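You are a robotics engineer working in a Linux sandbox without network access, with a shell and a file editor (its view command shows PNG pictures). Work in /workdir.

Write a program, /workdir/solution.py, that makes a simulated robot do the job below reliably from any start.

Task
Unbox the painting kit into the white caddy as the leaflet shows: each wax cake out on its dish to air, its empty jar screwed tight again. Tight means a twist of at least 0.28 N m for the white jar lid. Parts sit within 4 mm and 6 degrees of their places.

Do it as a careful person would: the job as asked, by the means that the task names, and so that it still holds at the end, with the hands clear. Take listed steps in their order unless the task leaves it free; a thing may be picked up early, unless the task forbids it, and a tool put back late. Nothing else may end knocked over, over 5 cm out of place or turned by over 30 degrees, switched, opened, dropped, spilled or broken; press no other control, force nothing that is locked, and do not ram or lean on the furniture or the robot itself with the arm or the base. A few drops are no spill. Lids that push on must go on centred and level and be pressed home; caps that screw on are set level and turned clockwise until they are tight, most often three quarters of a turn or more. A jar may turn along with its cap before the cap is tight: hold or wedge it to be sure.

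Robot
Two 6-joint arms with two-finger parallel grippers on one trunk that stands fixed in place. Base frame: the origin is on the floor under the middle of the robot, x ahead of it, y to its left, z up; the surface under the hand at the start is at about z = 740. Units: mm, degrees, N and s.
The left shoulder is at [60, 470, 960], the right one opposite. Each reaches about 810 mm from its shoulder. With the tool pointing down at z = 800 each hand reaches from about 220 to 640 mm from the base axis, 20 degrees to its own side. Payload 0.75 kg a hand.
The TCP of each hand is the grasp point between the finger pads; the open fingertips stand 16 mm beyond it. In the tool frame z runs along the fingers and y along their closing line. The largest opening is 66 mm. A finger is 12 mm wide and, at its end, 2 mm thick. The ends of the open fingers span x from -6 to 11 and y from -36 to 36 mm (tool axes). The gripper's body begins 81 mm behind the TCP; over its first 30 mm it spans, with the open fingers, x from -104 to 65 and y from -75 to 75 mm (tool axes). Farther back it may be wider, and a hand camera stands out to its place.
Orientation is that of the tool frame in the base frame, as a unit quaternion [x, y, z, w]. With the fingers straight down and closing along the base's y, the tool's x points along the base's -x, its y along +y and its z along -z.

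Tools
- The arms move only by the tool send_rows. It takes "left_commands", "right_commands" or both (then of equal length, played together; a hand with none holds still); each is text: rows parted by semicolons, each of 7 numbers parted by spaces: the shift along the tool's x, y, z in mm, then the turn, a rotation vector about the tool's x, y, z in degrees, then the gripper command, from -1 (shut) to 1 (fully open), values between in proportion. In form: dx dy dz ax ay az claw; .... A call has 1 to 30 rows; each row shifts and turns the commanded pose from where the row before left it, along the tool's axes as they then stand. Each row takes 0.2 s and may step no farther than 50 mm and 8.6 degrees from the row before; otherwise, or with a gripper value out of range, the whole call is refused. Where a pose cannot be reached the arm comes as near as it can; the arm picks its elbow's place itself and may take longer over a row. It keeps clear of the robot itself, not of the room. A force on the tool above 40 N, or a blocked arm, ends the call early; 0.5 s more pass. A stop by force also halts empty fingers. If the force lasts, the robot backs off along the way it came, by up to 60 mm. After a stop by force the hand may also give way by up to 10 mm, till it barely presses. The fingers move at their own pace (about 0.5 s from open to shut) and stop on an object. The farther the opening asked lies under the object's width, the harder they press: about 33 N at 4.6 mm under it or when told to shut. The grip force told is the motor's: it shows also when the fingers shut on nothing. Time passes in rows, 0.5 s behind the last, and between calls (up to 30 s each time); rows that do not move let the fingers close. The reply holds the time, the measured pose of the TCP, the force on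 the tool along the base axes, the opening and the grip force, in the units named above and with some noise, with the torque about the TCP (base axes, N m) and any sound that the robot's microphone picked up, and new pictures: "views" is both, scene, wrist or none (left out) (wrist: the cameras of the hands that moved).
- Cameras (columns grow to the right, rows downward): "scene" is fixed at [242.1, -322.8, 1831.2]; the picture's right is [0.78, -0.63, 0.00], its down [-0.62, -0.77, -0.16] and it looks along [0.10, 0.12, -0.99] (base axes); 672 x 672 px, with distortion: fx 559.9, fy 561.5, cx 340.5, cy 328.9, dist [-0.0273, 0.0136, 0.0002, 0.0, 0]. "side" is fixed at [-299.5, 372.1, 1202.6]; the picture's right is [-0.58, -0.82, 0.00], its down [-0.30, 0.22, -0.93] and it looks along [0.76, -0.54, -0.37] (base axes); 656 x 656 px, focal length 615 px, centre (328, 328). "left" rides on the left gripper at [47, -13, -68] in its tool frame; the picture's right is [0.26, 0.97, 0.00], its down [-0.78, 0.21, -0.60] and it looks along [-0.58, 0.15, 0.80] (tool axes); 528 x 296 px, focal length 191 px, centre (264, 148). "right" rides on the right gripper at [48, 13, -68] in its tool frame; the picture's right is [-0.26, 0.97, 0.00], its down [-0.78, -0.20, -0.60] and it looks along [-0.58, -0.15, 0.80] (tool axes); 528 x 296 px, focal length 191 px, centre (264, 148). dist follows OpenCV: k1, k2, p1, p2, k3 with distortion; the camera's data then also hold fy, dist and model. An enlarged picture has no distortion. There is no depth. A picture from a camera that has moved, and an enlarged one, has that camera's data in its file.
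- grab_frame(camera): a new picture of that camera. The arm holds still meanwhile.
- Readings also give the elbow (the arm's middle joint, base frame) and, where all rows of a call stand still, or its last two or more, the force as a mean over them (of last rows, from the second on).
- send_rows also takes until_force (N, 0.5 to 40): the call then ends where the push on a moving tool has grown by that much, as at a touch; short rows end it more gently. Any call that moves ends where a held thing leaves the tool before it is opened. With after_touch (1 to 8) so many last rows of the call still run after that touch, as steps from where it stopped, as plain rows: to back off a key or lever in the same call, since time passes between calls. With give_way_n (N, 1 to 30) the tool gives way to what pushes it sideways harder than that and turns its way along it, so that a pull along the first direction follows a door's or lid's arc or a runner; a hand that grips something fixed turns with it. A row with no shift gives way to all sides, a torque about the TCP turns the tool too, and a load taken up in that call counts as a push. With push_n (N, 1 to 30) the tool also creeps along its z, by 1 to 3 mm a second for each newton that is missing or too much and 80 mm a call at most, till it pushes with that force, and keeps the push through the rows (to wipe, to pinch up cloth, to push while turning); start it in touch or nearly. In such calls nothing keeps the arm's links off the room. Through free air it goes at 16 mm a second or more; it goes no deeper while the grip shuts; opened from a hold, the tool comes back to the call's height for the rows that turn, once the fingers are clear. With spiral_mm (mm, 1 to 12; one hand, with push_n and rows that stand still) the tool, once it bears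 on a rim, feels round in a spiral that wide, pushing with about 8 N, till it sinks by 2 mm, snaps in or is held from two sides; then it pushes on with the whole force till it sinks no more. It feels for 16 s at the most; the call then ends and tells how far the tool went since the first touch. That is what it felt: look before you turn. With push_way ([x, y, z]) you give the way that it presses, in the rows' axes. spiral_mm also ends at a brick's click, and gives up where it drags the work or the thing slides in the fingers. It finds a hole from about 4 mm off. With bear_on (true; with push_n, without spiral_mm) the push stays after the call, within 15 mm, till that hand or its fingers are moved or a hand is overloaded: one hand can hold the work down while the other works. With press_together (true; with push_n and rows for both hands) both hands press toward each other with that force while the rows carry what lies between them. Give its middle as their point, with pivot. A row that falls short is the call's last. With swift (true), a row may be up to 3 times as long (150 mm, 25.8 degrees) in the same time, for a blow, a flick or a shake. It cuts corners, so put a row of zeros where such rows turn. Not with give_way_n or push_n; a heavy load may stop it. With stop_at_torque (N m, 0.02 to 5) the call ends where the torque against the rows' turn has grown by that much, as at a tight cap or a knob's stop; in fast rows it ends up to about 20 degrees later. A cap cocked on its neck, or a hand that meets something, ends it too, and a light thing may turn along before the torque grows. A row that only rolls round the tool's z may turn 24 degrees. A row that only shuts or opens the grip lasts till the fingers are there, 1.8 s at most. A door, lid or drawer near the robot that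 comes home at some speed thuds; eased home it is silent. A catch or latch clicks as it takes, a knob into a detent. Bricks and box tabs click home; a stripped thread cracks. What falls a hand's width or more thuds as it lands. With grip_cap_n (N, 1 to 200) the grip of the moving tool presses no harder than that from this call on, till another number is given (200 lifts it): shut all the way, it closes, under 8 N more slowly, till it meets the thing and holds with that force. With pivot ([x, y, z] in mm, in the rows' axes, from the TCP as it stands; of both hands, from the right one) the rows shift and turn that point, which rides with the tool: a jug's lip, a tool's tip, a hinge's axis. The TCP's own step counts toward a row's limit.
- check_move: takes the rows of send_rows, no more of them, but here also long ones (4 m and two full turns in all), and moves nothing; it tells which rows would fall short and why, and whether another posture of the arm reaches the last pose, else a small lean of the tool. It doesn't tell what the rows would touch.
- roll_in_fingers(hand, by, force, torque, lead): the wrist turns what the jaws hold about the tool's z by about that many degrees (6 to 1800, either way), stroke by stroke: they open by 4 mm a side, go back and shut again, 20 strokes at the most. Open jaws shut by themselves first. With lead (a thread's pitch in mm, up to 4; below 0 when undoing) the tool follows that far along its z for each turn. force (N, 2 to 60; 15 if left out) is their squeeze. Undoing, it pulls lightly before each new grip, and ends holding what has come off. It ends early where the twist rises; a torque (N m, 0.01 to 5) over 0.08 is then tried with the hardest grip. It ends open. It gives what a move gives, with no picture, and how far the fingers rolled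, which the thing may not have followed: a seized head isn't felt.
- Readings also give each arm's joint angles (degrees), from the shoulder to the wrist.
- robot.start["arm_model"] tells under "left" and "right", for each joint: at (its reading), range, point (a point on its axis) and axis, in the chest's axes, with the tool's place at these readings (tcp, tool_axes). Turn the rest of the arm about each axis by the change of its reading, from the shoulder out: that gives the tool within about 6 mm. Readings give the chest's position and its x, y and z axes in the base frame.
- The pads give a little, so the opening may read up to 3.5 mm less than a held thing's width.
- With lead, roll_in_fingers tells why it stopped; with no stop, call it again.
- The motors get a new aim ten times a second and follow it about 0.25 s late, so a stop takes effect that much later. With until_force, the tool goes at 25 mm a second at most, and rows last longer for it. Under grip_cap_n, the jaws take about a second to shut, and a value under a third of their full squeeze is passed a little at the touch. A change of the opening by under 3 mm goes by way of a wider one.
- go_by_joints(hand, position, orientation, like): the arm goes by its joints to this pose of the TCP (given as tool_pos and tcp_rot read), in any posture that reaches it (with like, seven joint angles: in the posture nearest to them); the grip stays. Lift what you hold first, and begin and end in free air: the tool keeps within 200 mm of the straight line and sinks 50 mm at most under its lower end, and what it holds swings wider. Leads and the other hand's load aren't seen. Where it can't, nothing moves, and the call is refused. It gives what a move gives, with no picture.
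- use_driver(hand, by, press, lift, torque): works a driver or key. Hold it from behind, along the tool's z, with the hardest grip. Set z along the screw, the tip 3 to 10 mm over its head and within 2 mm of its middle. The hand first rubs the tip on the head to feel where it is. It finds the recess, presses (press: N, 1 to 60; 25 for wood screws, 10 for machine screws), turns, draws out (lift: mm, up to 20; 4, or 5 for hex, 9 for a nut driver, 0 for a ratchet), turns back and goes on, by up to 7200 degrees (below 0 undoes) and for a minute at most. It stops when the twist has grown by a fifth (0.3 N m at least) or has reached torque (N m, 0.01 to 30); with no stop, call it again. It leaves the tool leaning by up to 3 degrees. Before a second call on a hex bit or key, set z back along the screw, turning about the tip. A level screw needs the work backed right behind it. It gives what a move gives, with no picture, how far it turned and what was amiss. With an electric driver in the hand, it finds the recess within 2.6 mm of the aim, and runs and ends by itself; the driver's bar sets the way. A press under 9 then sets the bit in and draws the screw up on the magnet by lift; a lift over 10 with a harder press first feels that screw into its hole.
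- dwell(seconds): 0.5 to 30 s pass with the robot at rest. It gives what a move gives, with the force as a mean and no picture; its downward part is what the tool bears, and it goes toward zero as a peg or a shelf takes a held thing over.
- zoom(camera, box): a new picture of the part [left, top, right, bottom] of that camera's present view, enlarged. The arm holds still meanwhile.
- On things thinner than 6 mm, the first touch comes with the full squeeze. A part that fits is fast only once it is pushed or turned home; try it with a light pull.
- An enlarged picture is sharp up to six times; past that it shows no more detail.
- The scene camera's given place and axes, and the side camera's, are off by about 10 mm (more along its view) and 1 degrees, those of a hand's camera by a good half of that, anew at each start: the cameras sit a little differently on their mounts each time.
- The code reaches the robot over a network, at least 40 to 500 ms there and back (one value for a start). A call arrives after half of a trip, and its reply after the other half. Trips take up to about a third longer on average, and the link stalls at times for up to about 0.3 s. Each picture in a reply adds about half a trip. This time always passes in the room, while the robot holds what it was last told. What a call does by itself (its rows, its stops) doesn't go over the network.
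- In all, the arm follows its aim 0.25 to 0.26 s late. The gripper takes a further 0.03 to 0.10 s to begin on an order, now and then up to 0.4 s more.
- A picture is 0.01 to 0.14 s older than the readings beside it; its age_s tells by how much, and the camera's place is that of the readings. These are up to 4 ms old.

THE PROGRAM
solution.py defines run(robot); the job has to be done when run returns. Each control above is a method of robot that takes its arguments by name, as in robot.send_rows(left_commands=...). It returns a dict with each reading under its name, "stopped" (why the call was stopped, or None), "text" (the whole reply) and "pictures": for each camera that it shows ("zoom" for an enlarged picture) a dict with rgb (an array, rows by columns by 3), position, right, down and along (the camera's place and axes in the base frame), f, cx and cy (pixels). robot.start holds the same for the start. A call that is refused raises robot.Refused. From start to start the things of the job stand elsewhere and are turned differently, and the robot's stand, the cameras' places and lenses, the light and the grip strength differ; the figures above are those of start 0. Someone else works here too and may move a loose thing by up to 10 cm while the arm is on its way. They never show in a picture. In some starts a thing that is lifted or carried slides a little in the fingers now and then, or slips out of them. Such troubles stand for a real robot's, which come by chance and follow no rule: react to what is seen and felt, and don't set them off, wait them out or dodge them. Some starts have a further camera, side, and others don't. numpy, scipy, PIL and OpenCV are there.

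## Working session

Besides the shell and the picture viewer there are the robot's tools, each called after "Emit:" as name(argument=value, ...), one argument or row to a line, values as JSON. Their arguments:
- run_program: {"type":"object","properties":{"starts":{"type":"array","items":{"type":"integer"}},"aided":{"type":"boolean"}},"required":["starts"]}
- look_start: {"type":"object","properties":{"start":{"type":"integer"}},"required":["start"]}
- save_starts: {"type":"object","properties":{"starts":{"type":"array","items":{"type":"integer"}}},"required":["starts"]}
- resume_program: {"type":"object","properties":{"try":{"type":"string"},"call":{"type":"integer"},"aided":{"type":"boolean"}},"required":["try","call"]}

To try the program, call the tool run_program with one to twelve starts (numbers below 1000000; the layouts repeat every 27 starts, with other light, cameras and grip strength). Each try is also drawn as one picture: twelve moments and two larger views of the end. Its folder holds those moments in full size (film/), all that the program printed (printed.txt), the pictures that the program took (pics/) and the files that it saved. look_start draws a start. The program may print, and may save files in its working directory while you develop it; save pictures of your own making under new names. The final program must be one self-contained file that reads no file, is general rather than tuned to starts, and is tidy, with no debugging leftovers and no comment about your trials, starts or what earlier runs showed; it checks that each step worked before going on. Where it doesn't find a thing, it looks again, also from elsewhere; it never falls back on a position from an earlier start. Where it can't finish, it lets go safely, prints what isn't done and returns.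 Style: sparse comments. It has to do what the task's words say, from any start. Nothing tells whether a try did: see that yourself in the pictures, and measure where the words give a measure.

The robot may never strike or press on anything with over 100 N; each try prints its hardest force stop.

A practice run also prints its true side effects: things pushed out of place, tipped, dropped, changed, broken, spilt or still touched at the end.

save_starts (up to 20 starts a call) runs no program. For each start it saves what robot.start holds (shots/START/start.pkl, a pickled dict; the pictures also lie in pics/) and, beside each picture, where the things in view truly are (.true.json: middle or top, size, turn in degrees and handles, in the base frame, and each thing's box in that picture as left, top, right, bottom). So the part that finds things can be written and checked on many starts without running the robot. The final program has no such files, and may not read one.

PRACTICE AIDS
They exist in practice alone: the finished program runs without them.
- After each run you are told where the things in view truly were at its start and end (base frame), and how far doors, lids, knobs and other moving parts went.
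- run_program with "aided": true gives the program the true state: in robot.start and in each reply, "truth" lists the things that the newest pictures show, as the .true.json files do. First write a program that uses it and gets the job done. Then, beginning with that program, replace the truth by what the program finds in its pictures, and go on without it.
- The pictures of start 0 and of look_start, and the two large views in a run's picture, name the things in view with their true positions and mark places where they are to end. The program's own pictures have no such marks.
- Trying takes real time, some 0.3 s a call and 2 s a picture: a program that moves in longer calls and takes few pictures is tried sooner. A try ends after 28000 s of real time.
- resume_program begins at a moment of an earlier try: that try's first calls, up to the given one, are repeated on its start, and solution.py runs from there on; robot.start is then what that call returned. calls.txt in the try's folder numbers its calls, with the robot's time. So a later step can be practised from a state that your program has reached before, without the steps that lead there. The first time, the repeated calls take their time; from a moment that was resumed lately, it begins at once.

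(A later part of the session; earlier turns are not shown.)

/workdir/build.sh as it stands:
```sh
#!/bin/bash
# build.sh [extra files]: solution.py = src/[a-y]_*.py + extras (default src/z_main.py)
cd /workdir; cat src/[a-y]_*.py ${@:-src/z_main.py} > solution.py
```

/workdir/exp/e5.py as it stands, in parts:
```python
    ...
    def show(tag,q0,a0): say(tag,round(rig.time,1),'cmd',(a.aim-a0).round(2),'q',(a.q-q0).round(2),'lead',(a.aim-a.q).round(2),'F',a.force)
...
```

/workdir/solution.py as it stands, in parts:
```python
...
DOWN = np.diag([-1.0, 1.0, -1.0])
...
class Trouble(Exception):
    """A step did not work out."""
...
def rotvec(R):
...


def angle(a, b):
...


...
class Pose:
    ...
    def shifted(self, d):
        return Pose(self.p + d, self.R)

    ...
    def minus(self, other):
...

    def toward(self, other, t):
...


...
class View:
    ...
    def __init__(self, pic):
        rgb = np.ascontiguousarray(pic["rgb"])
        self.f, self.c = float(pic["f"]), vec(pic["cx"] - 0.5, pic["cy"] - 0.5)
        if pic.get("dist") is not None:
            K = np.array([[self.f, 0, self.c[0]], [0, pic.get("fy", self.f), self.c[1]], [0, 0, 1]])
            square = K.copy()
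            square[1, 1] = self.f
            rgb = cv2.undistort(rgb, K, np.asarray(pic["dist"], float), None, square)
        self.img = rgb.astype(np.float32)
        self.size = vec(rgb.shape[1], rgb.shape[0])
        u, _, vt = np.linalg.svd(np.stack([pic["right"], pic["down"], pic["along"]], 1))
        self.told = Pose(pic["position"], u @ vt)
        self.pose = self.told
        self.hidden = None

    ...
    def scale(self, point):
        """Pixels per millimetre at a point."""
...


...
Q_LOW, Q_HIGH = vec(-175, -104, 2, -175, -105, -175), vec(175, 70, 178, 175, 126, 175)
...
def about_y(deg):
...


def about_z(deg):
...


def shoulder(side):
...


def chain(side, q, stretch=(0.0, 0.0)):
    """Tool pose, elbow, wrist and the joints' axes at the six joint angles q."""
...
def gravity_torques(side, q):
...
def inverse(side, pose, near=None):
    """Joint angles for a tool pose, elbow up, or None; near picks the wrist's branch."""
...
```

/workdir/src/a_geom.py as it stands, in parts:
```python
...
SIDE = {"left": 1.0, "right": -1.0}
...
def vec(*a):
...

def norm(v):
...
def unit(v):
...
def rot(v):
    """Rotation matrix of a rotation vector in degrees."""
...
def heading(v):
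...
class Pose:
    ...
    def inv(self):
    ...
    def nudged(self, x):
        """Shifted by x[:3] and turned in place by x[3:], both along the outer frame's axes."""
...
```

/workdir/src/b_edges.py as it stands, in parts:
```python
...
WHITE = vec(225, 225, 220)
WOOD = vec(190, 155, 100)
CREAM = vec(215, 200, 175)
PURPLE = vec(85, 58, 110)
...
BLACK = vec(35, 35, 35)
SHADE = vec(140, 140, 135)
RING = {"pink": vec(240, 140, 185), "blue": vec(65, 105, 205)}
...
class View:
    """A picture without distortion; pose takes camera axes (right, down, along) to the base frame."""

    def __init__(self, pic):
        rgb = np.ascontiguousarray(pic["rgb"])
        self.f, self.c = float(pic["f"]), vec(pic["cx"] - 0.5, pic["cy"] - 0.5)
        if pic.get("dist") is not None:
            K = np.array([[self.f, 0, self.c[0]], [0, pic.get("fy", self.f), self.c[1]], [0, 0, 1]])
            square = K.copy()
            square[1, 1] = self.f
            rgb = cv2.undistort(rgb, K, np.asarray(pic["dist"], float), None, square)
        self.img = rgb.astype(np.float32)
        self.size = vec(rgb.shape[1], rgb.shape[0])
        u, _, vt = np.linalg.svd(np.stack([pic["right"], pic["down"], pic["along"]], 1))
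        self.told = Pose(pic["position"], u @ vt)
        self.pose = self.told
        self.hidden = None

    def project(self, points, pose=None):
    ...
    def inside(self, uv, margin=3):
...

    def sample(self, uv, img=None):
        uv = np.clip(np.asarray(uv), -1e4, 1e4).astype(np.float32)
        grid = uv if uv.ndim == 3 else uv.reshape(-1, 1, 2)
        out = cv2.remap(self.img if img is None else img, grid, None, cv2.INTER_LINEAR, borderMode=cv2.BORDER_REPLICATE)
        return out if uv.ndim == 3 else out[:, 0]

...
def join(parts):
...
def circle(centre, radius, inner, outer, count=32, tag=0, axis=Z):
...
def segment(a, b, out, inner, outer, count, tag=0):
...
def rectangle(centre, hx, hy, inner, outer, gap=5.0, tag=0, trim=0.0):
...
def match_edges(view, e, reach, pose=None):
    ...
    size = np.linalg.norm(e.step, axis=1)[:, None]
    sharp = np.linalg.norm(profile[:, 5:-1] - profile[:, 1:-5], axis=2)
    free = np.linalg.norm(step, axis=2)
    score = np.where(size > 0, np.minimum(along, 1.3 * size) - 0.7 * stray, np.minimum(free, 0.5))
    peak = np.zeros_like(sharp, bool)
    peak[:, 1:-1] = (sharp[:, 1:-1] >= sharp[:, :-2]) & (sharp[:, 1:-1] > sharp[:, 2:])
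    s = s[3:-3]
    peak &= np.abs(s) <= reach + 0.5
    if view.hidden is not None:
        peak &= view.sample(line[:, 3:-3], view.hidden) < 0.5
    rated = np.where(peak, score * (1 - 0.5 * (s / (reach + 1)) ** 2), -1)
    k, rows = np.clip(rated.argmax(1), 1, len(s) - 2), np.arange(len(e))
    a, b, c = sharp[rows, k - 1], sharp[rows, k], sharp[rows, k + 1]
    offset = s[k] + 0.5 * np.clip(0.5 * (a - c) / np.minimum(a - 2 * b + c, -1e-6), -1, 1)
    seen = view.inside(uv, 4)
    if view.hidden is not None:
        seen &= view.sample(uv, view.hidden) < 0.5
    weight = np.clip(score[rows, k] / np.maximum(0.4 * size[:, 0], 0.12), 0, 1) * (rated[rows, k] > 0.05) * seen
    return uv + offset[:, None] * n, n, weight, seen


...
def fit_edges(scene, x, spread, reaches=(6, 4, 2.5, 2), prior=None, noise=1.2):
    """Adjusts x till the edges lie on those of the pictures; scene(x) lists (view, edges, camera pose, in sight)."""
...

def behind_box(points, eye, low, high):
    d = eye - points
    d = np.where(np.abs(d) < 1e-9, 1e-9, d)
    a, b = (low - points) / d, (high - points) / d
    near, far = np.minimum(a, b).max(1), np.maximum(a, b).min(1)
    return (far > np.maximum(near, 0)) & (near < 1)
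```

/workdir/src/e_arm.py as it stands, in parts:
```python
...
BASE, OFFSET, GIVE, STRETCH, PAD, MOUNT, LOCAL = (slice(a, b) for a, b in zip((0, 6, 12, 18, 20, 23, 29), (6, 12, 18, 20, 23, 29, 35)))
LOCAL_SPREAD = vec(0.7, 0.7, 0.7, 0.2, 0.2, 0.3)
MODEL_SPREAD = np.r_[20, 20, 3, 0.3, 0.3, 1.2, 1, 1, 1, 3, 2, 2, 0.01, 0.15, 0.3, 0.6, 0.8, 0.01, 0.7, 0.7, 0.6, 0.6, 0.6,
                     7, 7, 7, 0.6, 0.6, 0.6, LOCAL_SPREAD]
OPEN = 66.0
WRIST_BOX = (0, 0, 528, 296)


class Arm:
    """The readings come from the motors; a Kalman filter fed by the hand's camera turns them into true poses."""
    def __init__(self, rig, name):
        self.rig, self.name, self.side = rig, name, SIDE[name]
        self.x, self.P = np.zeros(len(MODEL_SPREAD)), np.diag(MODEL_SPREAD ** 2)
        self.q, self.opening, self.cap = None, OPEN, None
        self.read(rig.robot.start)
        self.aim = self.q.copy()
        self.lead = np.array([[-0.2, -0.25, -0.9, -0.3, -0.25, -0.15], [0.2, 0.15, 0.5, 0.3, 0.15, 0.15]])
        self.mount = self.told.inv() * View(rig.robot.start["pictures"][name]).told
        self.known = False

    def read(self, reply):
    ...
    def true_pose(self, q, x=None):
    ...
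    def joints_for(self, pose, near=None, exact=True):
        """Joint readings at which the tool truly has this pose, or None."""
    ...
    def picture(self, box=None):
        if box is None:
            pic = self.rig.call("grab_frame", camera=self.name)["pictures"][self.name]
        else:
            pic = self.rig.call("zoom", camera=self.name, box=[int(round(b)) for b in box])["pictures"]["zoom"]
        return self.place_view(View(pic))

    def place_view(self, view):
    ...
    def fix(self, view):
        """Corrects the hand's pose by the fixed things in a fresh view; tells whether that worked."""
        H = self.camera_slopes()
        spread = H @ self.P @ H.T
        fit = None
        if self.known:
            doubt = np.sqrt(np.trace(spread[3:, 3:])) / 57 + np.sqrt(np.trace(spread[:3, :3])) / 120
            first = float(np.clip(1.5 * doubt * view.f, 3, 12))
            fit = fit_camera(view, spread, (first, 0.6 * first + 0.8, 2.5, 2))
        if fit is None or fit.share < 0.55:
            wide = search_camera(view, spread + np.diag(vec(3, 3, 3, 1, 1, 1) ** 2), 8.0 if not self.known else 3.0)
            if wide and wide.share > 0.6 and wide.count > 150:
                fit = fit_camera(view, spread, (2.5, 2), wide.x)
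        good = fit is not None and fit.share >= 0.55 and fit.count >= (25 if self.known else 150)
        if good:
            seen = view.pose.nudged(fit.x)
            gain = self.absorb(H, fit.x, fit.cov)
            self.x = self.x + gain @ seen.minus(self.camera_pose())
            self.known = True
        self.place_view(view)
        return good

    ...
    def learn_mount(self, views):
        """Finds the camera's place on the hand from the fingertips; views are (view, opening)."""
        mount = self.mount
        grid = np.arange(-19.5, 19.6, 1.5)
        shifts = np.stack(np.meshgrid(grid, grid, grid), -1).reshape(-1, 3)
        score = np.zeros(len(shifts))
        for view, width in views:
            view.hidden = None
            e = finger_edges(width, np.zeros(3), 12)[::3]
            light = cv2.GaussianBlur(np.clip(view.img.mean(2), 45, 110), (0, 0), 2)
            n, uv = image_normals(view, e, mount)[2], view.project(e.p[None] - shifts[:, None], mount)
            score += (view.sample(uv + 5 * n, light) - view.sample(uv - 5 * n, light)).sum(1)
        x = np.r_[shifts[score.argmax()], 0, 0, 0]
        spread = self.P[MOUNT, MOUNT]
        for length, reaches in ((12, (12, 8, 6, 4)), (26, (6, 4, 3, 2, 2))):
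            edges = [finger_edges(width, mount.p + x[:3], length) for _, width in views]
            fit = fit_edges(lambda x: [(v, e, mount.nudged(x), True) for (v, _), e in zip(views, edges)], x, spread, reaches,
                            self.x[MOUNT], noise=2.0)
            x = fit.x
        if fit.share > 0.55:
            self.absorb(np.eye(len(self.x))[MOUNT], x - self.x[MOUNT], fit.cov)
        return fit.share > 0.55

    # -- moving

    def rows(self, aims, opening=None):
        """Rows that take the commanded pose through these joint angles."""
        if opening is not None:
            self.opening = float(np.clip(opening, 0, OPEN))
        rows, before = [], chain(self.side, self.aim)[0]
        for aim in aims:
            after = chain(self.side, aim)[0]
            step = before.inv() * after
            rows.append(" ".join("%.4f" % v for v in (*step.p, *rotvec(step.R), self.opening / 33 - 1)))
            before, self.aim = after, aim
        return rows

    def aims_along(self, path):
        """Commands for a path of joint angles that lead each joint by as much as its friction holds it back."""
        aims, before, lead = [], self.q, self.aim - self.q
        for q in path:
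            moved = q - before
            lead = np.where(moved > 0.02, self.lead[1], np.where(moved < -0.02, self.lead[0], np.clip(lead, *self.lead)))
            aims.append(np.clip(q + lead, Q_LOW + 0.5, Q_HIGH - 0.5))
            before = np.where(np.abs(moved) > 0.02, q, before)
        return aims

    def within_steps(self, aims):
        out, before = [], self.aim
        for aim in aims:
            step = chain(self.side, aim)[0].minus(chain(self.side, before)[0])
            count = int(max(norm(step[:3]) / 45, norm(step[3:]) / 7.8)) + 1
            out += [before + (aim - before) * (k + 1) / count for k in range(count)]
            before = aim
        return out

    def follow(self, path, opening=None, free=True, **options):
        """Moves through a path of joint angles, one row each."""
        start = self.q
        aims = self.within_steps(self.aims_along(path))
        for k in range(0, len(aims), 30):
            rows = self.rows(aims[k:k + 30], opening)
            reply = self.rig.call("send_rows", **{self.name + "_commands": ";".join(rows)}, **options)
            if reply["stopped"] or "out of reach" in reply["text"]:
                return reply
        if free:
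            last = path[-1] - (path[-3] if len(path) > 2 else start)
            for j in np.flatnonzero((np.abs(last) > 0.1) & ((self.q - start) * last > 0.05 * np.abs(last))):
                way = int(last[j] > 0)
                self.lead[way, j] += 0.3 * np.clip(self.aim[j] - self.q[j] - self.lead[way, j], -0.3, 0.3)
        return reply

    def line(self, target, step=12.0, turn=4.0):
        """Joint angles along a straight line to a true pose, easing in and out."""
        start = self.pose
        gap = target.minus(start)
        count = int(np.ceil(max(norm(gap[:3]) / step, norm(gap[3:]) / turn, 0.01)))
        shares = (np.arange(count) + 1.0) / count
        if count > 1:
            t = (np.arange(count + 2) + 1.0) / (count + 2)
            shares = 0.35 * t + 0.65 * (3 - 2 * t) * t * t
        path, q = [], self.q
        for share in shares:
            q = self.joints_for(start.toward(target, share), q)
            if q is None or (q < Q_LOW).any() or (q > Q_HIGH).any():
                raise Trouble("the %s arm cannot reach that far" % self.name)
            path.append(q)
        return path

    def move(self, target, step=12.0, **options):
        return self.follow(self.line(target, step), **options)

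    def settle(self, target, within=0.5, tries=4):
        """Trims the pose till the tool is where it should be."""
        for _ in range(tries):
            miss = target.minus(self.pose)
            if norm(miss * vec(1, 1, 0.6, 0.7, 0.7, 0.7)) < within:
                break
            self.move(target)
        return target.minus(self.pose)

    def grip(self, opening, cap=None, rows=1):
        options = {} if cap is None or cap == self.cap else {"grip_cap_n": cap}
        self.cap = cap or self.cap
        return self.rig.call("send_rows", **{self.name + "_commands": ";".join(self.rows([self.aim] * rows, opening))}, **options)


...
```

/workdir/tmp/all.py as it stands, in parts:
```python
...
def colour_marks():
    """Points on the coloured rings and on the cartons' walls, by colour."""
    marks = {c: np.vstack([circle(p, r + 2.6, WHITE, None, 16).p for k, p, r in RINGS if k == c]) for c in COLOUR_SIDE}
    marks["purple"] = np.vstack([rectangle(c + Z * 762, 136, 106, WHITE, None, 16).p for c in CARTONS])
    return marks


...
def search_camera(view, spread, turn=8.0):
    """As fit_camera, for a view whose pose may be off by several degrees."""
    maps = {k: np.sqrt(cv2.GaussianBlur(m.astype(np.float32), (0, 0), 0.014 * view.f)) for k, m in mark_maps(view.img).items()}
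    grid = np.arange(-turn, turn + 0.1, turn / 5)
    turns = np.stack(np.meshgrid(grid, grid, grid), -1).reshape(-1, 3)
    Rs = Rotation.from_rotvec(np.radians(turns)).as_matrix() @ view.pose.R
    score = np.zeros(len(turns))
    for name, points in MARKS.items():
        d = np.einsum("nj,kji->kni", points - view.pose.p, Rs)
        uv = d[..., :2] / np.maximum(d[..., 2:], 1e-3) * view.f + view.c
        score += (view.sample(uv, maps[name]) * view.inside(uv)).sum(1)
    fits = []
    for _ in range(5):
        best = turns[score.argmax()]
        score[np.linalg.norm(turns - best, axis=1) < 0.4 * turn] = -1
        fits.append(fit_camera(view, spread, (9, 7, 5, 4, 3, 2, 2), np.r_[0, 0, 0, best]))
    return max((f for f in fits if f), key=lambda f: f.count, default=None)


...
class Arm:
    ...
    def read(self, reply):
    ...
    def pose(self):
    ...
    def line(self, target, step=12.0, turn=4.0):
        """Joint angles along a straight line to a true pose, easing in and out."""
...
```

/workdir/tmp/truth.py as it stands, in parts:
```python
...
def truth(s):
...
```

View /workdir/tmp/m.png

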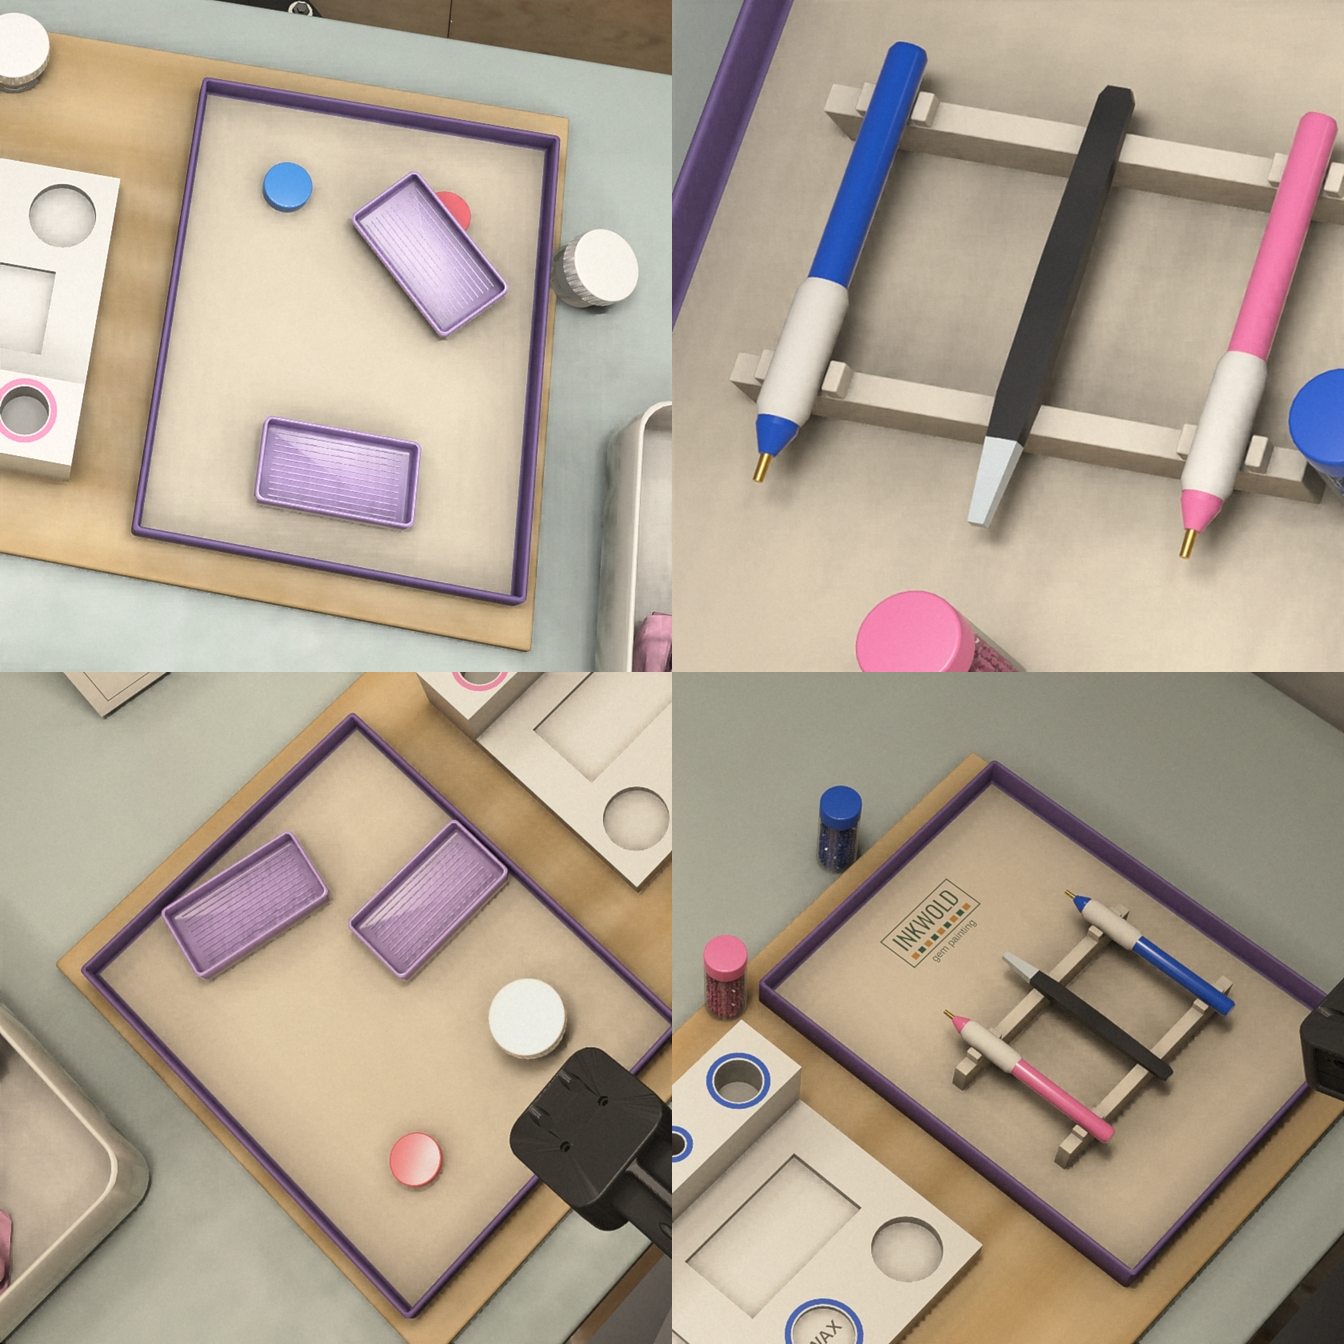

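```bash
cd /workdir && cp -r src src_old && python3 - <<'E'
s=open('src/b_edges.py').read()
s=s[:s.index('def behind_box')].rstrip()+'\n'
s=s.replace('''    def __init__(self, pic):
        rgb''','''    def __init__(self, pic, gain=1.0):
        rgb''').replace("self.img = rgb.astype(np.float32)","self.img = (rgb * gain).astype(np.float32)")
s=s.replace("        self.hidden = None\n","        self.hidden = np.zeros(rgb.shape[:2], np.float32)\n")
s=s.replace('''    if view.hidden is not None:
        peak &= view.sample(line[:, 3:-3], view.hidden) < 0.5
''','''    peak &= view.sample(line[:, 3:-3], view.hidden) < 0.5
''').replace('''    seen = view.inside(uv, 4)
    if view.hidden is not None:
        seen &= view.sample(uv, view.hidden) < 0.5
''','''    seen = view.open_at(uv)
''').replace('''    def sample(self''','''    def open_at(self, uv):
        return self.inside(uv, 4) & (self.sample(uv, self.hidden) < 0.5)

    def sample(self''')
open('src/b_edges.py','w').write(s)
E
cat >> src/a_geom.py <<'E'


def planar(x, y, turn):
    return Pose((x, y, 0), rot(Z * turn))


class Solids:
    """Boxes and cylinders, by centre, axes and half sizes; a cylinder lies along its own z."""

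    def __init__(self, centre=(), axes=(), half=(), is_round=()):
        self.centre, self.half = np.reshape(centre, (-1, 3)), np.reshape(half, (-1, 3))
        self.axes, self.is_round = np.reshape(axes, (-1, 3, 3)), np.array(is_round, bool)

    def __add__(self, other):
        return Solids(*(np.concatenate([getattr(s, k) for s in (self, other)]) for k in ("centre", "axes", "half", "is_round")))

    def __getitem__(self, k):
        return Solids(self.centre[k], self.axes[k], self.half[k], self.is_round[k])

    def moved(self, pose):
        return Solids(pose(self.centre), pose.R @ self.axes, self.half, self.is_round)

    def local(self, points):
        return (np.asarray(points, float)[None] - self.centre[:, None]) @ self.axes

    def distances(self, points):
        """Signed distance from each solid to each point."""
        d = np.abs(self.local(points))
        d[self.is_round, :, 0] = np.hypot(d[self.is_round, :, 0], d[self.is_round, :, 1])
        d[self.is_round, :, 1] = -1e3
        d -= self.half[:, None]
        return np.sqrt((np.maximum(d, 0) ** 2).sum(2)) + np.minimum(d.max(2), 0)

    def distance(self, points):
        return self.distances(points).min(0, initial=1e3)

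    def near(self, point, reach):
        return self[self.distances([point])[:, 0] < reach]

    def hides(self, points, eye, slack=0.7):
        p = self.local(points)
        d = self.local([eye]) - p
        d[np.abs(d) < 1e-9] = 1e-9
        half = np.maximum(self.half * np.where(self.is_round[:, None], (0.85, 0.85, 1), 1) - slack, 0.1)[:, None]
        a, b = (-half - p) / d, (half - p) / d
        enter, leave = np.minimum(a, b).max(2), np.maximum(a, b).min(2)
        return ((leave > np.maximum(enter, 0)) & (enter < 1)).any(0)


def box(x, y, z):
    spans = np.array([x, y, z], float)
    return Solids(spans.mean(1), np.eye(3), np.abs(spans[:, 1] - spans[:, 0]) / 2, [False])


def cylinder(radius, low, high):
    return Solids(Z * (low + high) / 2, np.eye(3), (radius, radius, (high - low) / 2), [True])


def open_box(hx, hy, wall, low, floor, high):
    x, y = (-hx, hx), (-hy, hy)
    walls = [box((s * hx, s * (hx - wall)), y, (low, high)) + box(x, (s * hy, s * (hy - wall)), (low, high)) for s in (1, -1)]
    return sum(walls, box(x, y, (low, floor)))
E
cat > src/c_model.py <<'E'


# ---------------------------------------------------------------- the caddy, the board and the cartons
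# The work frame starts under the caddy's middle, with x toward its tall rail and the base frame's heights.

TABLE, BOARD, FLOOR, RIM, DECK, RAIL, RACK = 740.0, 749.0, 753.0, 769.0, 765.0, 801.0, 771.0
COLOUR_SIDE = {"pink": 1.0, "blue": -1.0}
DISH = {c: vec(-61, 36 * s, DECK) for c, s in COLOUR_SIDE.items()}
TUBE_HOLE = {c: vec(65, 105 * s, RAIL) for c, s in COLOUR_SIDE.items()}
PEN_HOLE = {c: vec(65, 52 * s, RAIL) for c, s in COLOUR_SIDE.items()}
WELLS = [vec(-61, 105 * s, DECK) for s in (1, -1)]
BEDS = [vec(-1, 62 * s, DECK) for s in (1, -1)]
SLOT = vec(65, 0, RAIL)
CARTON_HALF, BOARD_HALF = (138.0, 108.0), (160.0, 400.0)
RINGS = [(c, place[c], r) for c in COLOUR_SIDE for place, r in ((DISH, 17.0), (TUBE_HOLE, 13.4), (PEN_HOLE, 6.9))]


def sides(half):
    return (X, Y, half[0], half[1]), (-X, Y, half[0], half[1]), (Y, X, half[1], half[0]), (-Y, X, half[1], half[0])


def caddy_edges():
    parts = [rectangle(SLOT, 3.25, 5.75, BLACK, WHITE, 1.5), rectangle(vec(67.5, 0, RAIL), 22.5, 135, WHITE, None, 6)]
    for colour, centre, r in RINGS:
        count = int(2 * r) + 16
        parts += [circle(centre + 0.3 * Z, r + 4.3, RING[colour], WHITE, count),
                  circle(centre + 0.3 * Z, r + 0.9, WHITE, RING[colour], count, FINE)]
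    for s, well, bed in zip((1, -1), WELLS, BEDS):
        parts += [circle(well, 19.85, SHADE, WHITE, 36), rectangle(bed, 25.2, 45.2, SHADE, WHITE, 5),
                  segment((-90, 135 * s, DECK), (45, 135 * s, DECK), s * Y, WHITE, None, 22)]
    return join(parts + [segment((-90, -135, DECK), (-90, 135, DECK), -X, WHITE, None, 44)])


def carton_edges(eye):
    parts = []
    for out, along, reach, half in sides(CARTON_HALF):
        for face, inset, foot, colour in ((out, 0.0, (0.0, 750.6), WOOD), (-out, 3.1, (4.8, FLOOR), CREAM)):
            p = out * (reach - inset - 1.4 * (face @ out)) + Z * (RIM - 1.3)
            k = unit(np.cross(along, eye - p))
            p = p + 1.4 * k * np.sign(k @ face)
            low = out * (reach - foot[0]) + Z * foot[1]
            if (eye - low) @ face > 0:
                p = low
            parts.append(segment(p - along * (half - 14), p + along * (half - 14), face, PURPLE, colour, 22))
    return join(parts)


def board_edges(eye):
    parts = []
    for out, along, reach, half in sides(BOARD_HALF):
        p = out * reach + Z * (BOARD - 0.9)
        e = segment(p - along * half, p + along * half, out, WOOD, GREEN, int(half / 8))
        parts.append(e if (eye - p) @ out < 0 else e[:0])
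    return join(parts)


CADDY_EDGES = caddy_edges()
CARTON_SOLIDS = open_box(*CARTON_HALF, 3, BOARD, FLOOR, RIM)
RACK_SOLIDS = sum((box((x, x + 7), (-77, 77), (FLOOR, RACK)) for x in (-67, 8)), Solids())
RACK_SOLIDS += sum((box((x, x + 7), (y - 2.5, y + 2.5), (RACK, 778)) for x in (-67, 8) for y in (-66, -44, 44, 66)), Solids())
FIXTURES = {
    "caddy": (Pose(), lambda eye: CADDY_EDGES, box((-90, 90), (-135, 135), (BOARD, DECK)) + box((45, 90), (-135, 135), (BOARD, RAIL))),
    "board": (Pose((-25, 0, 0)), board_edges, box((-160, 160), (-400, 400), (TABLE, BOARD)) + box((-235, 900), (-900, 900), (600, TABLE))),
    "left carton": (Pose((-25, 282, 0)), carton_edges, CARTON_SOLIDS),
    "right carton": (Pose((-25, -282, 0)), carton_edges, CARTON_SOLIDS + RACK_SOLIDS)}


class Site:
    """Where the fixtures stand in the work frame."""

    def __init__(self):
        self.poses = {name: entry[0] for name, entry in FIXTURES.items()}
        self.clutter = Solids()

    def solids(self):
        return sum((FIXTURES[name][2].moved(pose) for name, pose in self.poses.items()), Solids())

    def edges(self, view, names=FIXTURES, margin=-40):
        """The fixtures' edges that the view should show."""
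        eye = view.pose.p
        e = join([FIXTURES[n][1](self.poses[n].inv()(eye)).moved(self.poses[n]) for n in names])
        e = e[view.inside(view.project(e.p), margin) & ((e.p - eye) @ view.pose.R[:, 2] > 25)]
        e = e[(e.tag != FINE) | (view.f / np.linalg.norm(e.p - eye, axis=1) > 2.2)]
        return e[~(self.solids() + self.clutter).hides(e.p, eye, 1.4)]

    def marks(self):
        """Points on the coloured rings and on the cartons' walls, by colour."""
        marks = {c: self.poses["caddy"](np.vstack([circle(p, r + 2.6, WHITE, None, 16).p for k, p, r in RINGS if k == c]))
                 for c in COLOUR_SIDE}
        wall = rectangle(Z * 762, 136, 106, WHITE, None, 16).p
        return dict(marks, purple=np.vstack([self.poses[side + " carton"](wall) for side in SIDE]))

    def fit_camera(self, view, spread, reaches=(6, 4, 2.5, 2), start=np.zeros(6)):
        """Fits a nudge of the view's pose to the fixtures."""
        base = view.pose
        view.pose = base.nudged(start)
        e, view.pose = self.edges(view), base
        if len(e) < 10:
            return None
        return fit_edges(lambda x: [(view, e, base.nudged(x), True)], start, spread, reaches, np.zeros(6))

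    def search_camera(self, view, spread, turn):
        """As fit_camera, for a view whose pose may be off by several degrees."""
        maps = {k: np.sqrt(cv2.GaussianBlur(m.astype(np.float32), (0, 0), 0.014 * view.f)) for k, m in mark_maps(view.img).items()}
        grid = np.linspace(-turn, turn, 2 * int(turn / 1.6) + 3)
        turns = np.stack(np.meshgrid(grid, grid, grid), -1).reshape(-1, 3)
        Rs = Rotation.from_rotvec(np.radians(turns)).as_matrix() @ view.pose.R
        score = np.zeros(len(turns))
        for name, points in self.marks().items():
            d = (points - view.pose.p) @ Rs
            uv = d[..., :2] / np.maximum(d[..., 2:], 1e-3) * view.f + view.c
            score += (view.sample(uv, maps[name]) * view.inside(uv)).sum(1)
        fits = []
        for _ in range(6):
            best = turns[score.argmax()]
            score[np.linalg.norm(turns - best, axis=1) < 3] = -1
            fits.append(self.fit_camera(view, spread, (10, 9, 7, 5, 4, 3, 2, 2), np.r_[0, 0, 0, best]))
        return max((f for f in fits if f), key=lambda f: f.count, default=None)

    def colour_gain(self, views):
        """The factors that give the cartons' floors their known colour."""
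        grid = np.mgrid[-115:116:10, -85:86:10, FLOOR:FLOOR + 1].reshape(3, -1).T
        points = np.vstack([self.poses[side + " carton"](grid) for side in SIDE])
        seen = np.vstack([v.sample(v.project(points))[v.open_at(v.project(points))] for v in views])
        seen = seen[seen.sum(1) > np.percentile(seen.sum(1), 45)] if len(seen) > 40 else CREAM[None]
        return CREAM / np.median(seen, 0)


def chroma(img):
    level = np.log(cv2.GaussianBlur(img, (0, 0), 0.7) + 12)
    return level[..., 0] - level[..., 1], level[..., 2] - level[..., 1], level.mean(2)


def mark_maps(img):
    red, blue, light = chroma(img)
    red, blue = red - np.median(red) + 0.05, blue - np.median(blue) - 0.08
    return {"pink": np.clip((np.minimum(red - 0.12, blue + 0.02)) / 0.1, 0, 1) * (light > 4.6) * (blue < red),
            "blue": np.clip((blue - red - 0.3) / 0.2, 0, 1) * (blue > 0.1),
            "purple": np.clip(np.minimum(blue - 0.05, red - 0.08) / 0.1, 0, 1) * (light < 4.8)}


def find_layout(view, cell=4.0):
    """A rough pose of the work frame in the base frame from an overhead view, and how well it matches."""
    def features(img):
        red, blue, light = chroma(img.astype(np.float32))
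        return np.dstack([2 * red, blue, 0.25 * np.maximum(light, np.median(light) - 0.3)])

    x, y = np.mgrid[-210:161:cell, -424:425:cell]
    pattern = np.tile(GREEN, x.shape + (1,))
    pattern[(np.abs(x + 25) < BOARD_HALF[0]) & (np.abs(y) < BOARD_HALF[1])] = WOOD
    pattern[(np.abs(x) < 90) & (np.abs(y) < 135)] = WHITE
    for rim, colour in ((1, PURPLE), (-6, CREAM)):
        pattern[(np.abs(x + 25) < CARTON_HALF[0] + rim) & (np.abs(np.abs(y) - 282) < CARTON_HALF[1] + rim)] = colour
    pattern, best = features(pattern), (-1, None)
    grid = np.mgrid[-460:461:cell, -800:801:cell, 0:1].transpose(1, 2, 3, 0)[:, :, 0]
    for turn in np.arange(-45, 46, 1.5):
        frame = planar(470, 0, turn)
        match = cv2.matchTemplate(features(view.sample(view.project(frame(grid) + Z * 760))), pattern, cv2.TM_CCOEFF_NORMED)
        _, score, _, (j, i) = cv2.minMaxLoc(match)
        if score > best[0]:
            best = score, frame * Pose(grid[i, j] - (x[0, 0], y[0, 0], 0))
    return best[::-1]
E
sed -i 's/^SHADE = vec(140, 140, 135)/SHADE = vec(140, 140, 135)\nGREEN = vec(175, 190, 185)/; s/^WAX = \(.*\)/WAX = \1\nFINE = 1/' src/b_edges.py
cat >> tmp/lib.py <<'E'
def caddy_of(s):
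    from truth import truth
    C=np.array([t for t in truth(s%27) if 'tweez' in t['name']][0]['centre'])+[43,282,0]; C=np.round((C-[20,-5,0])/50)*50+[20,-5,0]; C[2]=0
    return C
E
cat > tmp/t1.py <<'E'
exec(open('/workdir/tmp/lib.py').read())
import time
for s in range(27):
    d=pickle.load(open(f'shots/{s}/start.pkl','rb')); v=View(d['pictures']['scene']); t=time.time()
    W,sc=find_layout(v); v.pose=W.inv()*v.told; site=Site()
    f=site.fit_camera(v,vec(20,20,25,1.5,1.5,1.5),(6,5,4,3,2,2))
    print(s,round(sc,2),(W.p-caddy_of(s)).round(),round(heading(W.R[:,0]),1),f.x,f.count,round(f.share,2),round(time.time()-t,1))
E
python3 tmp/t1.py
```

```text
0 0.52 [-14.  -9.   0.] 0.0 [ -1.86  -7.38 -27.9    0.51  -0.28   0.26] 747 0.69 1.0
1 0.57 [4. 3. 0.] 0.0 [ 13.97  -3.73 -12.23   0.25   0.46  -0.28] 730 0.67 1.0
2 0.59 [-22. -19.   0.] -1.5 [-13.46  -0.95  -0.7    0.26  -0.74  -0.63] 818 0.77 1.0
3 0.49 [12. 11.  0.] 0.0 [ 22.22  -1.08 -11.27   0.25   1.42  -0.22] 648 0.61 1.1
4 0.67 [-10.   9.   0.] 0.0 [-14.16   7.92  -9.59  -0.25  -0.49   0.62] 948 0.88 1.1
5 0.63 [6. 3. 0.] 0.0 [10.34 -1.81  7.36  0.15  0.42 -0.01] 869 0.77 1.0
6 0.51 [-8. 27.  0.] 0.0 [  7.34  14.67 -17.07  -0.53   0.16   0.09] 877 0.81 1.0
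7 0.72 [ 22. -17.   0.] 0.0 [ 13.28 -14.65   3.29   0.47   0.42  -0.47] 938 0.83 1.1
8 0.73 [  0. -17.   0.] 0.0 [ -2.8  -15.66  -2.8    0.57  -0.05   0.18] 875 0.81 1.1
9 0.64 [  8. -25.   0.] 0.0 [ 10.12 -26.4   -0.55   0.81   0.35   0.59] 743 0.69 1.1
10 0.61 [ 4. 11.  0.] 0.0 [ 0.21 12.28 -1.27 -0.51 -0.16 -0.64] 915 0.82 1.0
11 0.59 [ 4. -1.  0.] 0.0 [-0.04  3.83 -2.92 -0.26 -0.04 -0.04] 638 0.6 1.2
12 0.65 [-12.   9.   0.] 0.0 [-17.68   8.18 -13.59  -0.18  -0.89   0.59] 984 0.92 1.1
13 0.57 [ 6. 45.  0.] 0.0 [ 8.83 45.65  8.94 -1.61  0.41 -0.74] 881 0.81 1.2
14 0.58 [ -8. -15.   0.] 0.0 [  1.81 -19.52  -2.07   0.75   0.12  -0.02] 702 0.65 1.1
15 0.61 [-6. -6.  0.] 1.5 [ -2.82   2.6  -13.45  -0.21  -0.21   0.45] 897 0.79 1.1
16 0.56 [28. 15.  0.] 0.0 [ 19.33  16.91 -15.53  -0.84   1.03   0.76] 796 0.7 1.1
17 0.43 [-4. 11.  0.] 0.0 [-0.07 11.65 -7.   -0.88 -0.18  0.5 ] 706 0.66 1.1
18 0.67 [ 9. -3.  0.] 1.5 [ 0.9   1.71  0.12 -0.05 -0.07  0.74] 925 0.85 1.1
19 0.61 [ 28. -21.   0.] 0.0 [ 25.83 -18.28   6.96   0.67   1.15  -0.  ] 707 0.65 1.0
20 0.59 [ -8. -29.   0.] 0.0 [  6.59 -25.63  -9.8    1.06   0.41   0.96] 860 0.79 1.0
21 0.62 [-14. -11.   0.] -1.5 [-18.99 -10.23 -10.63   0.43  -0.85  -0.7 ] 888 0.82 1.1
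22 0.58 [-22.   5.   0.] 0.0 [-11.98  -0.56   3.09   0.04  -0.44  -0.27] 727 0.67 1.1
23 0.74 [-6. -1.  0.] 0.0 [-8.99  3.09  1.84 -0.05 -0.31  0.39] 935 0.86 1.1
24 0.58 [-10. -13.   0.] 0.0 [ -1.58 -18.05  -6.07   1.01  -0.07  -0.14] 897 0.79 1.1
25 0.51 [-30.  -6.   0.] -1.5 [-21.51  -0.38  16.21  -0.06  -0.92  -0.04] 787 0.73 1.0
26 0.7 [ 10. -15.   0.] 0.0 [ 10.06 -12.11   8.37   0.44   0.34  -0.29] 893 0.83 1.1
```

```bash
cd /workdir && python3 - <<'E'
s=open('src/e_arm.py').read()
a=s.index('    # -- moving')
head=s[:a]
head=head.replace("""        self.lead = np.array([[-0.2, -0.25, -0.9, -0.3, -0.25, -0.15], [0.2, 0.15, 0.5, 0.3, 0.15, 0.15]])
""","""        self.lead = np.array([[-0.17, -1.8, -0.5, -0.15, -0.3, -0.15], [0.17, -0.4, -0.1, 0.15, 0.0, 0.15]])
""").replace("        self.known = False\n","        self.known, self.gain, self.load = False, 1.0, None\n")
head=head.replace("return self.place_view(View(pic))","return self.place_view(View(pic, self.gain))")
head=head.replace("fit = fit_camera(view","fit = site.fit_camera(view").replace("wide = search_camera(","wide = site.search_camera(")
head=head.replace("        fit = None\n","        site, fit = self.rig.site, None\n")
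head=head.replace("8.0 if not self.known else 3.0","3.0 if self.known else 10.0")
head=head.replace("view.hidden = None","view.hidden[:] = 0")
head=head.replace("MODEL_SPREAD = np.r_[20, 20, 3,","MODEL_SPREAD = np.r_[14, 14, 3,")
head=head.replace('WRIST_BOX = (0, 0, 528, 296)\n','LEARNING = vec(0.5, 0.5, 0.3, 0.4, 0.3, 0.4)\nLEAST_MOVE = vec(0.03, 0.12, 0.1, 0.08, 0.06, 0.15)\n')
tail='''    # -- moving

    def rows(self, aims):
        """Rows that take the commanded pose through these joint angles."""
        rows, before = [], chain(self.side, self.aim)[0]
        for aim in aims:
            after = chain(self.side, aim)[0]
            step = before.inv() * after
            rows.append(" ".join("%.4f" % v for v in (*step.p, *rotvec(step.R), self.opening / 33 - 1)))
            before, self.aim = after, aim
        return {self.name + "_commands": ";".join(rows)}

    def leads(self, q):
        """How far a command must run ahead of each joint to turn it backward or forward."""
        return self.lead * vec(1, max(gravity_torques(self.side, q)[1], 2.0) / 7.5, 1, 1, 1, 1)

    def aims_along(self, path):
        """Commands for a path of joint angles, and the way that each joint turns last."""
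        aims, before, lead, way = [], self.q, self.aim - self.q, np.zeros(6)
        for q in path:
            moves = np.abs(q - before) > 0.9 * LEAST_MOVE
            way = np.where(moves, np.sign(q - before), way)
            low, high = self.leads(q)
            lead = np.where(way > 0, high, np.where(way < 0, low, np.clip(lead, 0.8 * low + 0.2 * high, 0.2 * low + 0.8 * high)))
            aim, last = np.clip(q + lead, Q_LOW + 0.5, Q_HIGH - 0.5), aims[-1] if aims else self.aim
            step = chain(self.side, aim)[0].minus(chain(self.side, last)[0])
            count = int(max(norm(step[:3]) / 46, norm(step[3:]) / 8.0)) + 1
            aims += [last + (aim - last) * (k + 1) / count for k in range(count)]
            before = np.where(moves, q, before)
        return aims, way

    def learn_leads(self, goal, way):
        for j in np.flatnonzero(way):
            self.lead[int(way[j] > 0), j] += LEARNING[j] * np.clip(goal[j] - self.q[j], -0.8, 0.8)
        self.lead = np.clip(self.lead, -3.5, 1.5)
        middle = self.lead.mean(0)
        self.lead = np.array([np.minimum(self.lead[0], middle), np.maximum(self.lead[1], middle)])

    def anchor(self):
        """Sets the commanded pose to where the arm stands, after the robot has changed it by itself."""
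        self.aim = np.clip(self.q + self.leads(self.q).mean(0), Q_LOW + 0.5, Q_HIGH - 0.5)
        pose = chain(self.side, self.aim)[0]
        self.rig.call("go_by_joints", hand=self.name, position=pose.p.tolist(), like=np.insert(self.aim, 2, 0).tolist(),
                      orientation=Rotation.from_matrix(pose.R).as_quat().tolist())

    def follow(self, path, free=True, **options):
        return self.rig.follow({self: path}, free, **options)

    def line(self, target, step=12.0, turn=4.0, start=None):
        """Joint angles along a straight line to a true pose."""
        q = self.q if start is None else start
        start = self.true_pose(q)
        gap = target.minus(start)
        path = []
        for share in eased(max(norm(gap[:3]) / step, norm(gap[3:]) / turn)):
            q = self.joints_for(start.toward(target, share), q)
            if q is None or (q < Q_LOW).any() or (q > Q_HIGH).any():
                raise Trouble("the %s arm cannot reach that far" % self.name)
            path.append(q)
        return path

    def move(self, target, step=12.0, **options):
        return self.follow(self.line(target, step), **options)

    def settle(self, target, within=(0.6, 2.5, 1.0), point=(0, 0, 0), tries=6):
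        """Trims the pose till a point of the tool is within tolerances sideways, in height and in angle."""
        weights = 1 / np.repeat(within, (2, 1, 3))
        for attempt in range(tries + 1):
            miss = (target * Pose(point)).minus(self.pose * Pose(point)) * weights
            error = max(norm(miss[:2]), abs(miss[2]), norm(miss[3:]))
            if error < 1 or attempt == tries:
                return error
            now = self.pose * Pose(point)
            J = np.stack([(self.true_pose(self.q + 0.01 * d) * Pose(point)).minus(now) / 0.01 for d in np.eye(6)], 1) * weights[:, None]
            stiff = vec(1, 2, 1, 0.6, 0.6, 0.3) / max(error, 1)
            for _ in range(3):
                dq = np.linalg.solve(J.T @ J + np.diag(stiff ** 2), J.T @ miss)
                stiff = np.where(np.abs(dq) < LEAST_MOVE, 1e3, stiff)
            self.follow([self.q + dq * share for share in eased(np.abs(dq).max() / 1.5)])

    def grip(self, opening, force=None):
        options = {} if force in (None, self.cap) else {"grip_cap_n": force}
        self.opening, self.cap = float(np.clip(opening, 0, OPEN)), force or self.cap
        return self.rig.call("send_rows", **self.rows([self.aim]), **options)


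def eased(steps):
    """Shares of a way of so many steps that starts and ends gently."""
    count = int(np.ceil(steps))
    if count < 2:
        return [1.0]
    t = (np.arange(count + 2) + 1.0) / (count + 2)
    return 0.35 * t + 0.65 * (3 - 2 * t) * t * t


class Rig:
    """The robot, its two arms, and the way from the base frame to the work frame."""

    def __init__(self, robot):
        self.robot, self.from_base, self.site, self.arms = robot, Pose(), Site(), {}
        self.arms = {name: Arm(self, name) for name in SIDE}

    def call(self, control, **arguments):
        reply = getattr(self.robot, control)(**arguments)
        for arm in self.arms.values():
            arm.read(reply)
        return reply

    def follow(self, paths, free=True, **options):
        """Moves arms through their paths of joint angles; tells whether they went all the way."""
        plans = {arm: arm.aims_along(path) for arm, path in paths.items()}
        count = max(len(aims) for aims, _ in plans.values())
        count += count > 6 and free
        for k in range(0, count, 30):
            rows = {}
            for arm, (aims, _) in plans.items():
                rows.update(arm.rows((aims + aims[-1:] * count)[k:min(k + 30, count)]))
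            reply = self.call("send_rows", **rows, **options)
            if reply["stopped"] or "out of reach" in reply["text"]:
                for arm in paths:
                    arm.anchor()
                return False
        for arm, (_, way) in plans.items():
            if free:
                arm.learn_leads(paths[arm][-1], way)
        return True
'''
open('src/e_arm.py','w').write(head+tail)
E
cat > src/f_overhead.py <<'E'


# ---------------------------------------------------------------- the camera over the table

FIELD = vec(330, 580)


class Overhead:
    def __init__(self, rig):
        self.rig, self.gain = rig, 1.0
        self.to_work = Pose()

    def picture(self, box=None):
        if box is None:
            view = View(self.rig.call("grab_frame", camera="scene")["pictures"]["scene"], self.gain)
        else:
            view = View(self.rig.call("zoom", camera="scene", box=[int(b) for b in box])["pictures"]["zoom"], self.gain)
        view.pose = self.to_work * view.told
        return view

    def locate(self):
        """Finds the work frame; tells whether that worked."""
        view = self.picture()
        view.pose = find_layout(view)[0].inv() * view.told
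        fit = self.rig.site.fit_camera(view, vec(25, 25, 25, 1.5, 1.5, 1.5), (6, 5, 4, 3, 2, 2))
        if fit is None or fit.share < 0.5:
            return False
        view.pose = view.pose.nudged(fit.x)
        self.to_work = view.pose * view.told.inv()
        self.gain = self.rig.site.colour_gain([view])
        return True

    def base_frame(self):
        """The base frame's pose in the work frame, as far as this camera's data tell it."""
        told = View(self.rig.robot.start["pictures"]["scene"]).told.p
        turn = about_z(heading(self.to_work.R[:, 0]))
        return Pose((self.to_work(told) - turn @ told) * (1, 1, 0), turn)

    def mosaic(self, low=(-215, -470), high=(215, 470), tile=400.0, density=1.8):
        """One view straight down from the camera's place, sharp between the corners low and high."""
        whole = self.picture()
        grid = np.mgrid[low[0]:high[0]:20j, low[1]:high[1]:40j, DECK:DECK + 1].reshape(3, -1).T
        uv = whole.project(grid)
        uv = uv[whole.inside(uv)]
        first, span = uv.min(0) - 4, np.ptp(uv, axis=0) + 8
        counts = np.ceil(span / (tile * whole.scale(grid.mean(0))))
        size = (span / counts).max() + 8
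        tiles = []
        for cell in np.unique((uv - first) // (span / counts), axis=0):
            corner = np.clip(first + (cell + 0.5) * span / counts - size / 2, 0, whole.size - size)
            tiles.append(self.picture(np.r_[corner, corner + size]))
        eye = whole.pose.p
        shape = (2 * FIELD * density).astype(int)
        view = View({"rgb": np.zeros((*shape, 3), np.uint8), "position": eye, "right": -Y, "down": -X, "along": -Z,
                     "f": (eye[2] - DECK) * density, "cx": (FIELD[1] - eye[1]) * density, "cy": (FIELD[0] - eye[0]) * density})
        view.hidden[:] = 1
        for part in [whole] + tiles:
            H = intrinsics(part) @ part.pose.R.T @ view.pose.R @ np.linalg.inv(intrinsics(view))
            flags, frame = cv2.WARP_INVERSE_MAP, (int(shape[1]), int(shape[0]))
            covered = cv2.warpPerspective(np.pad(np.ones(part.size[::-1].astype(int) - 6, np.uint8), 3), H, frame, flags=flags) > 0
            view.img[covered] = cv2.warpPerspective(part.img, H, frame, flags=flags | cv2.INTER_CUBIC)[covered].clip(0)
            view.hidden[covered] = 0
        return view

    def refine(self, view):
        """Trims the camera's pose by the caddy and the board."""
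        site, base = self.rig.site, view.pose
        e = site.edges(view)
        fit = fit_edges(lambda x: [(view, e, base.nudged(x), True)], np.zeros(6), vec(15, 15, 15, 1, 1, 1), (5, 3, 2, 2))
        view.pose = base.nudged(fit.x)
        self.to_work = view.pose * base.inv() * self.to_work
        return fit


def intrinsics(view):
    return np.array([[view.f, 0, view.c[0]], [0, view.f, view.c[1]], [0, 0, 1]])
E
sed -i 's/"cx": (FIELD\[1\] - eye\[1\]) \* density, "cy": (FIELD\[0\] - eye\[0\]) \* density/"cx": (FIELD[1] - eye[1]) * density, "cy": (FIELD[0] - eye[0]) * density/' src/f_overhead.py
cat > exp/dbg.py <<'E'

import pickle, time
np.set_printoptions(suppress=True,linewidth=200,precision=2)
LOG=[]; KEEP={}; OUT=open('out.txt','w'); T0=time.time()
def say(*a): print(*a,file=OUT,flush=True)
_call=Rig.call
def call(self,control,**k):
    r=_call(self,control,**k)
    LOG.append(dict(c=control,k=k,r=dict(r),aim={n:a.aim.copy() for n,a in self.arms.items()},q={n:a.q.copy() for n,a in self.arms.items()}))
    if 'time' in r: self.time=r['time']
    if r.get('truth'): self.truth=r['truth']
    if control in ('send_rows','go_by_joints','roll_in_fingers') and extra(r): say('   !',len(LOG),control,extra(r))
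    return r
Rig.call=call; Rig.time=0
_look=Arm.look
def look(self,*a,**k):
    b=self.pose; v=_look(self,*a,**k); LOG[-1]['cam']=(v.pose.p,v.pose.R); LOG[-1]['tool']=(v.tool.p,v.tool.R); LOG[-1]['width']=self.width; LOG[-1]['fixed']=v.fixed
    say('  look',len(LOG),self.name,v.fixed,self.pose.minus(b)); return v
Arm.look=look
KNOWN=('time','left_','right_','chest','left joints','right joints','taken')
def extra(r): return [t for t in r['text'].split('\n') if t.strip() and not t.startswith(KNOWN)]
def st(a,tag):
    say(tag,'t',a.rig.time,'p',a.pose.p,'lead',a.aim-a.q,'F',a.force,a.torque,'w',a.width)
def save(): pickle.dump(LOG,open('log.pkl','wb')); pickle.dump(KEEP,open('keep.pkl','wb')); say('real',time.time()-T0)
E
cat > exp/e6.py <<'E'
def jpath(a,q): return [a.q+(q-a.q)*s for s in eased(np.abs(q-a.q).max()/5)]
def joint_move(a,q,**k): return a.follow(jpath(a,q),**k)
def parkq(a): return inverse(a.side,Pose([50,a.side*200,980],about_z(-a.side*90)@DOWN))
def tool(p,yaw,tilt=0): return Pose(p,about_z(yaw)@about_y(-tilt)@DOWN)
def reachable(a,T):
    while True:
        q=a.joints_for(T)
        if q is not None and q[2]>45: return q
        T=T.shifted(unit((a.rig.from_base(shoulder(a.side))-T.p)*[1,1,0])*15)
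def run(robot):
  try:
    rig=Rig(robot); L,R=rig.arms['left'],rig.arms['right']
    for a in (L,R): a.anchor()
    say(rig.follow({a:jpath(a,parkq(a)) for a in (L,R)}))
    o=Overhead(rig); say('locate',o.locate(),o.gain); v=o.mosaic(); f=o.refine(v); say(f.x,f.count,f.share)
    rig.from_base=o.base_frame(); say('base',rig.from_base.inv().p,heading(rig.from_base.R[:,0]))
    KEEP.update(img=np.clip(v.img,0,255).astype(np.uint8),hidden=v.hidden>0,f=v.f,c=v.c,pose=(v.pose.p,v.pose.R),to_work=(o.to_work.p,o.to_work.R),gain=o.gain)
    say('real',time.time()-T0,rig.time)
    for a in (L,R):
        s=a.side
        joint_move(a,reachable(a,tool([-70,s*60,960],-s*30,0)))
        vs=[]
        for w in (66,40):
            a.grip(w); vs.append((a.picture((144,70,384,204)),a.width))
        say('mount',a.learn_mount(vs),a.x[MOUNT]); a.grip(66)
        v=a.look(); a.gain=rig.site.colour_gain([v]); say('gain',a.gain)
        for T in [tool([-110,s*120,880],-s*80,10),tool([-90,s*300,870],-s*5,10),tool([10,s*300,880],s*140,-25)]:
            q=reachable(a,T); T=a.true_pose(q); joint_move(a,q); a.look()
            t=rig.time; m=T.minus(a.pose); e=a.settle(T); say('settle',m,'->',round(e,1),T.minus(a.pose),'dt',round(rig.time-t,1))
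        say(a.x); say(a.lead)
        joint_move(a,parkq(a))
  finally: save()
E
./build.sh exp/dbg.py exp/e6.py && python3 -c "import ast;ast.parse(open('solution.py').read())"
```

```text
(no output)
```

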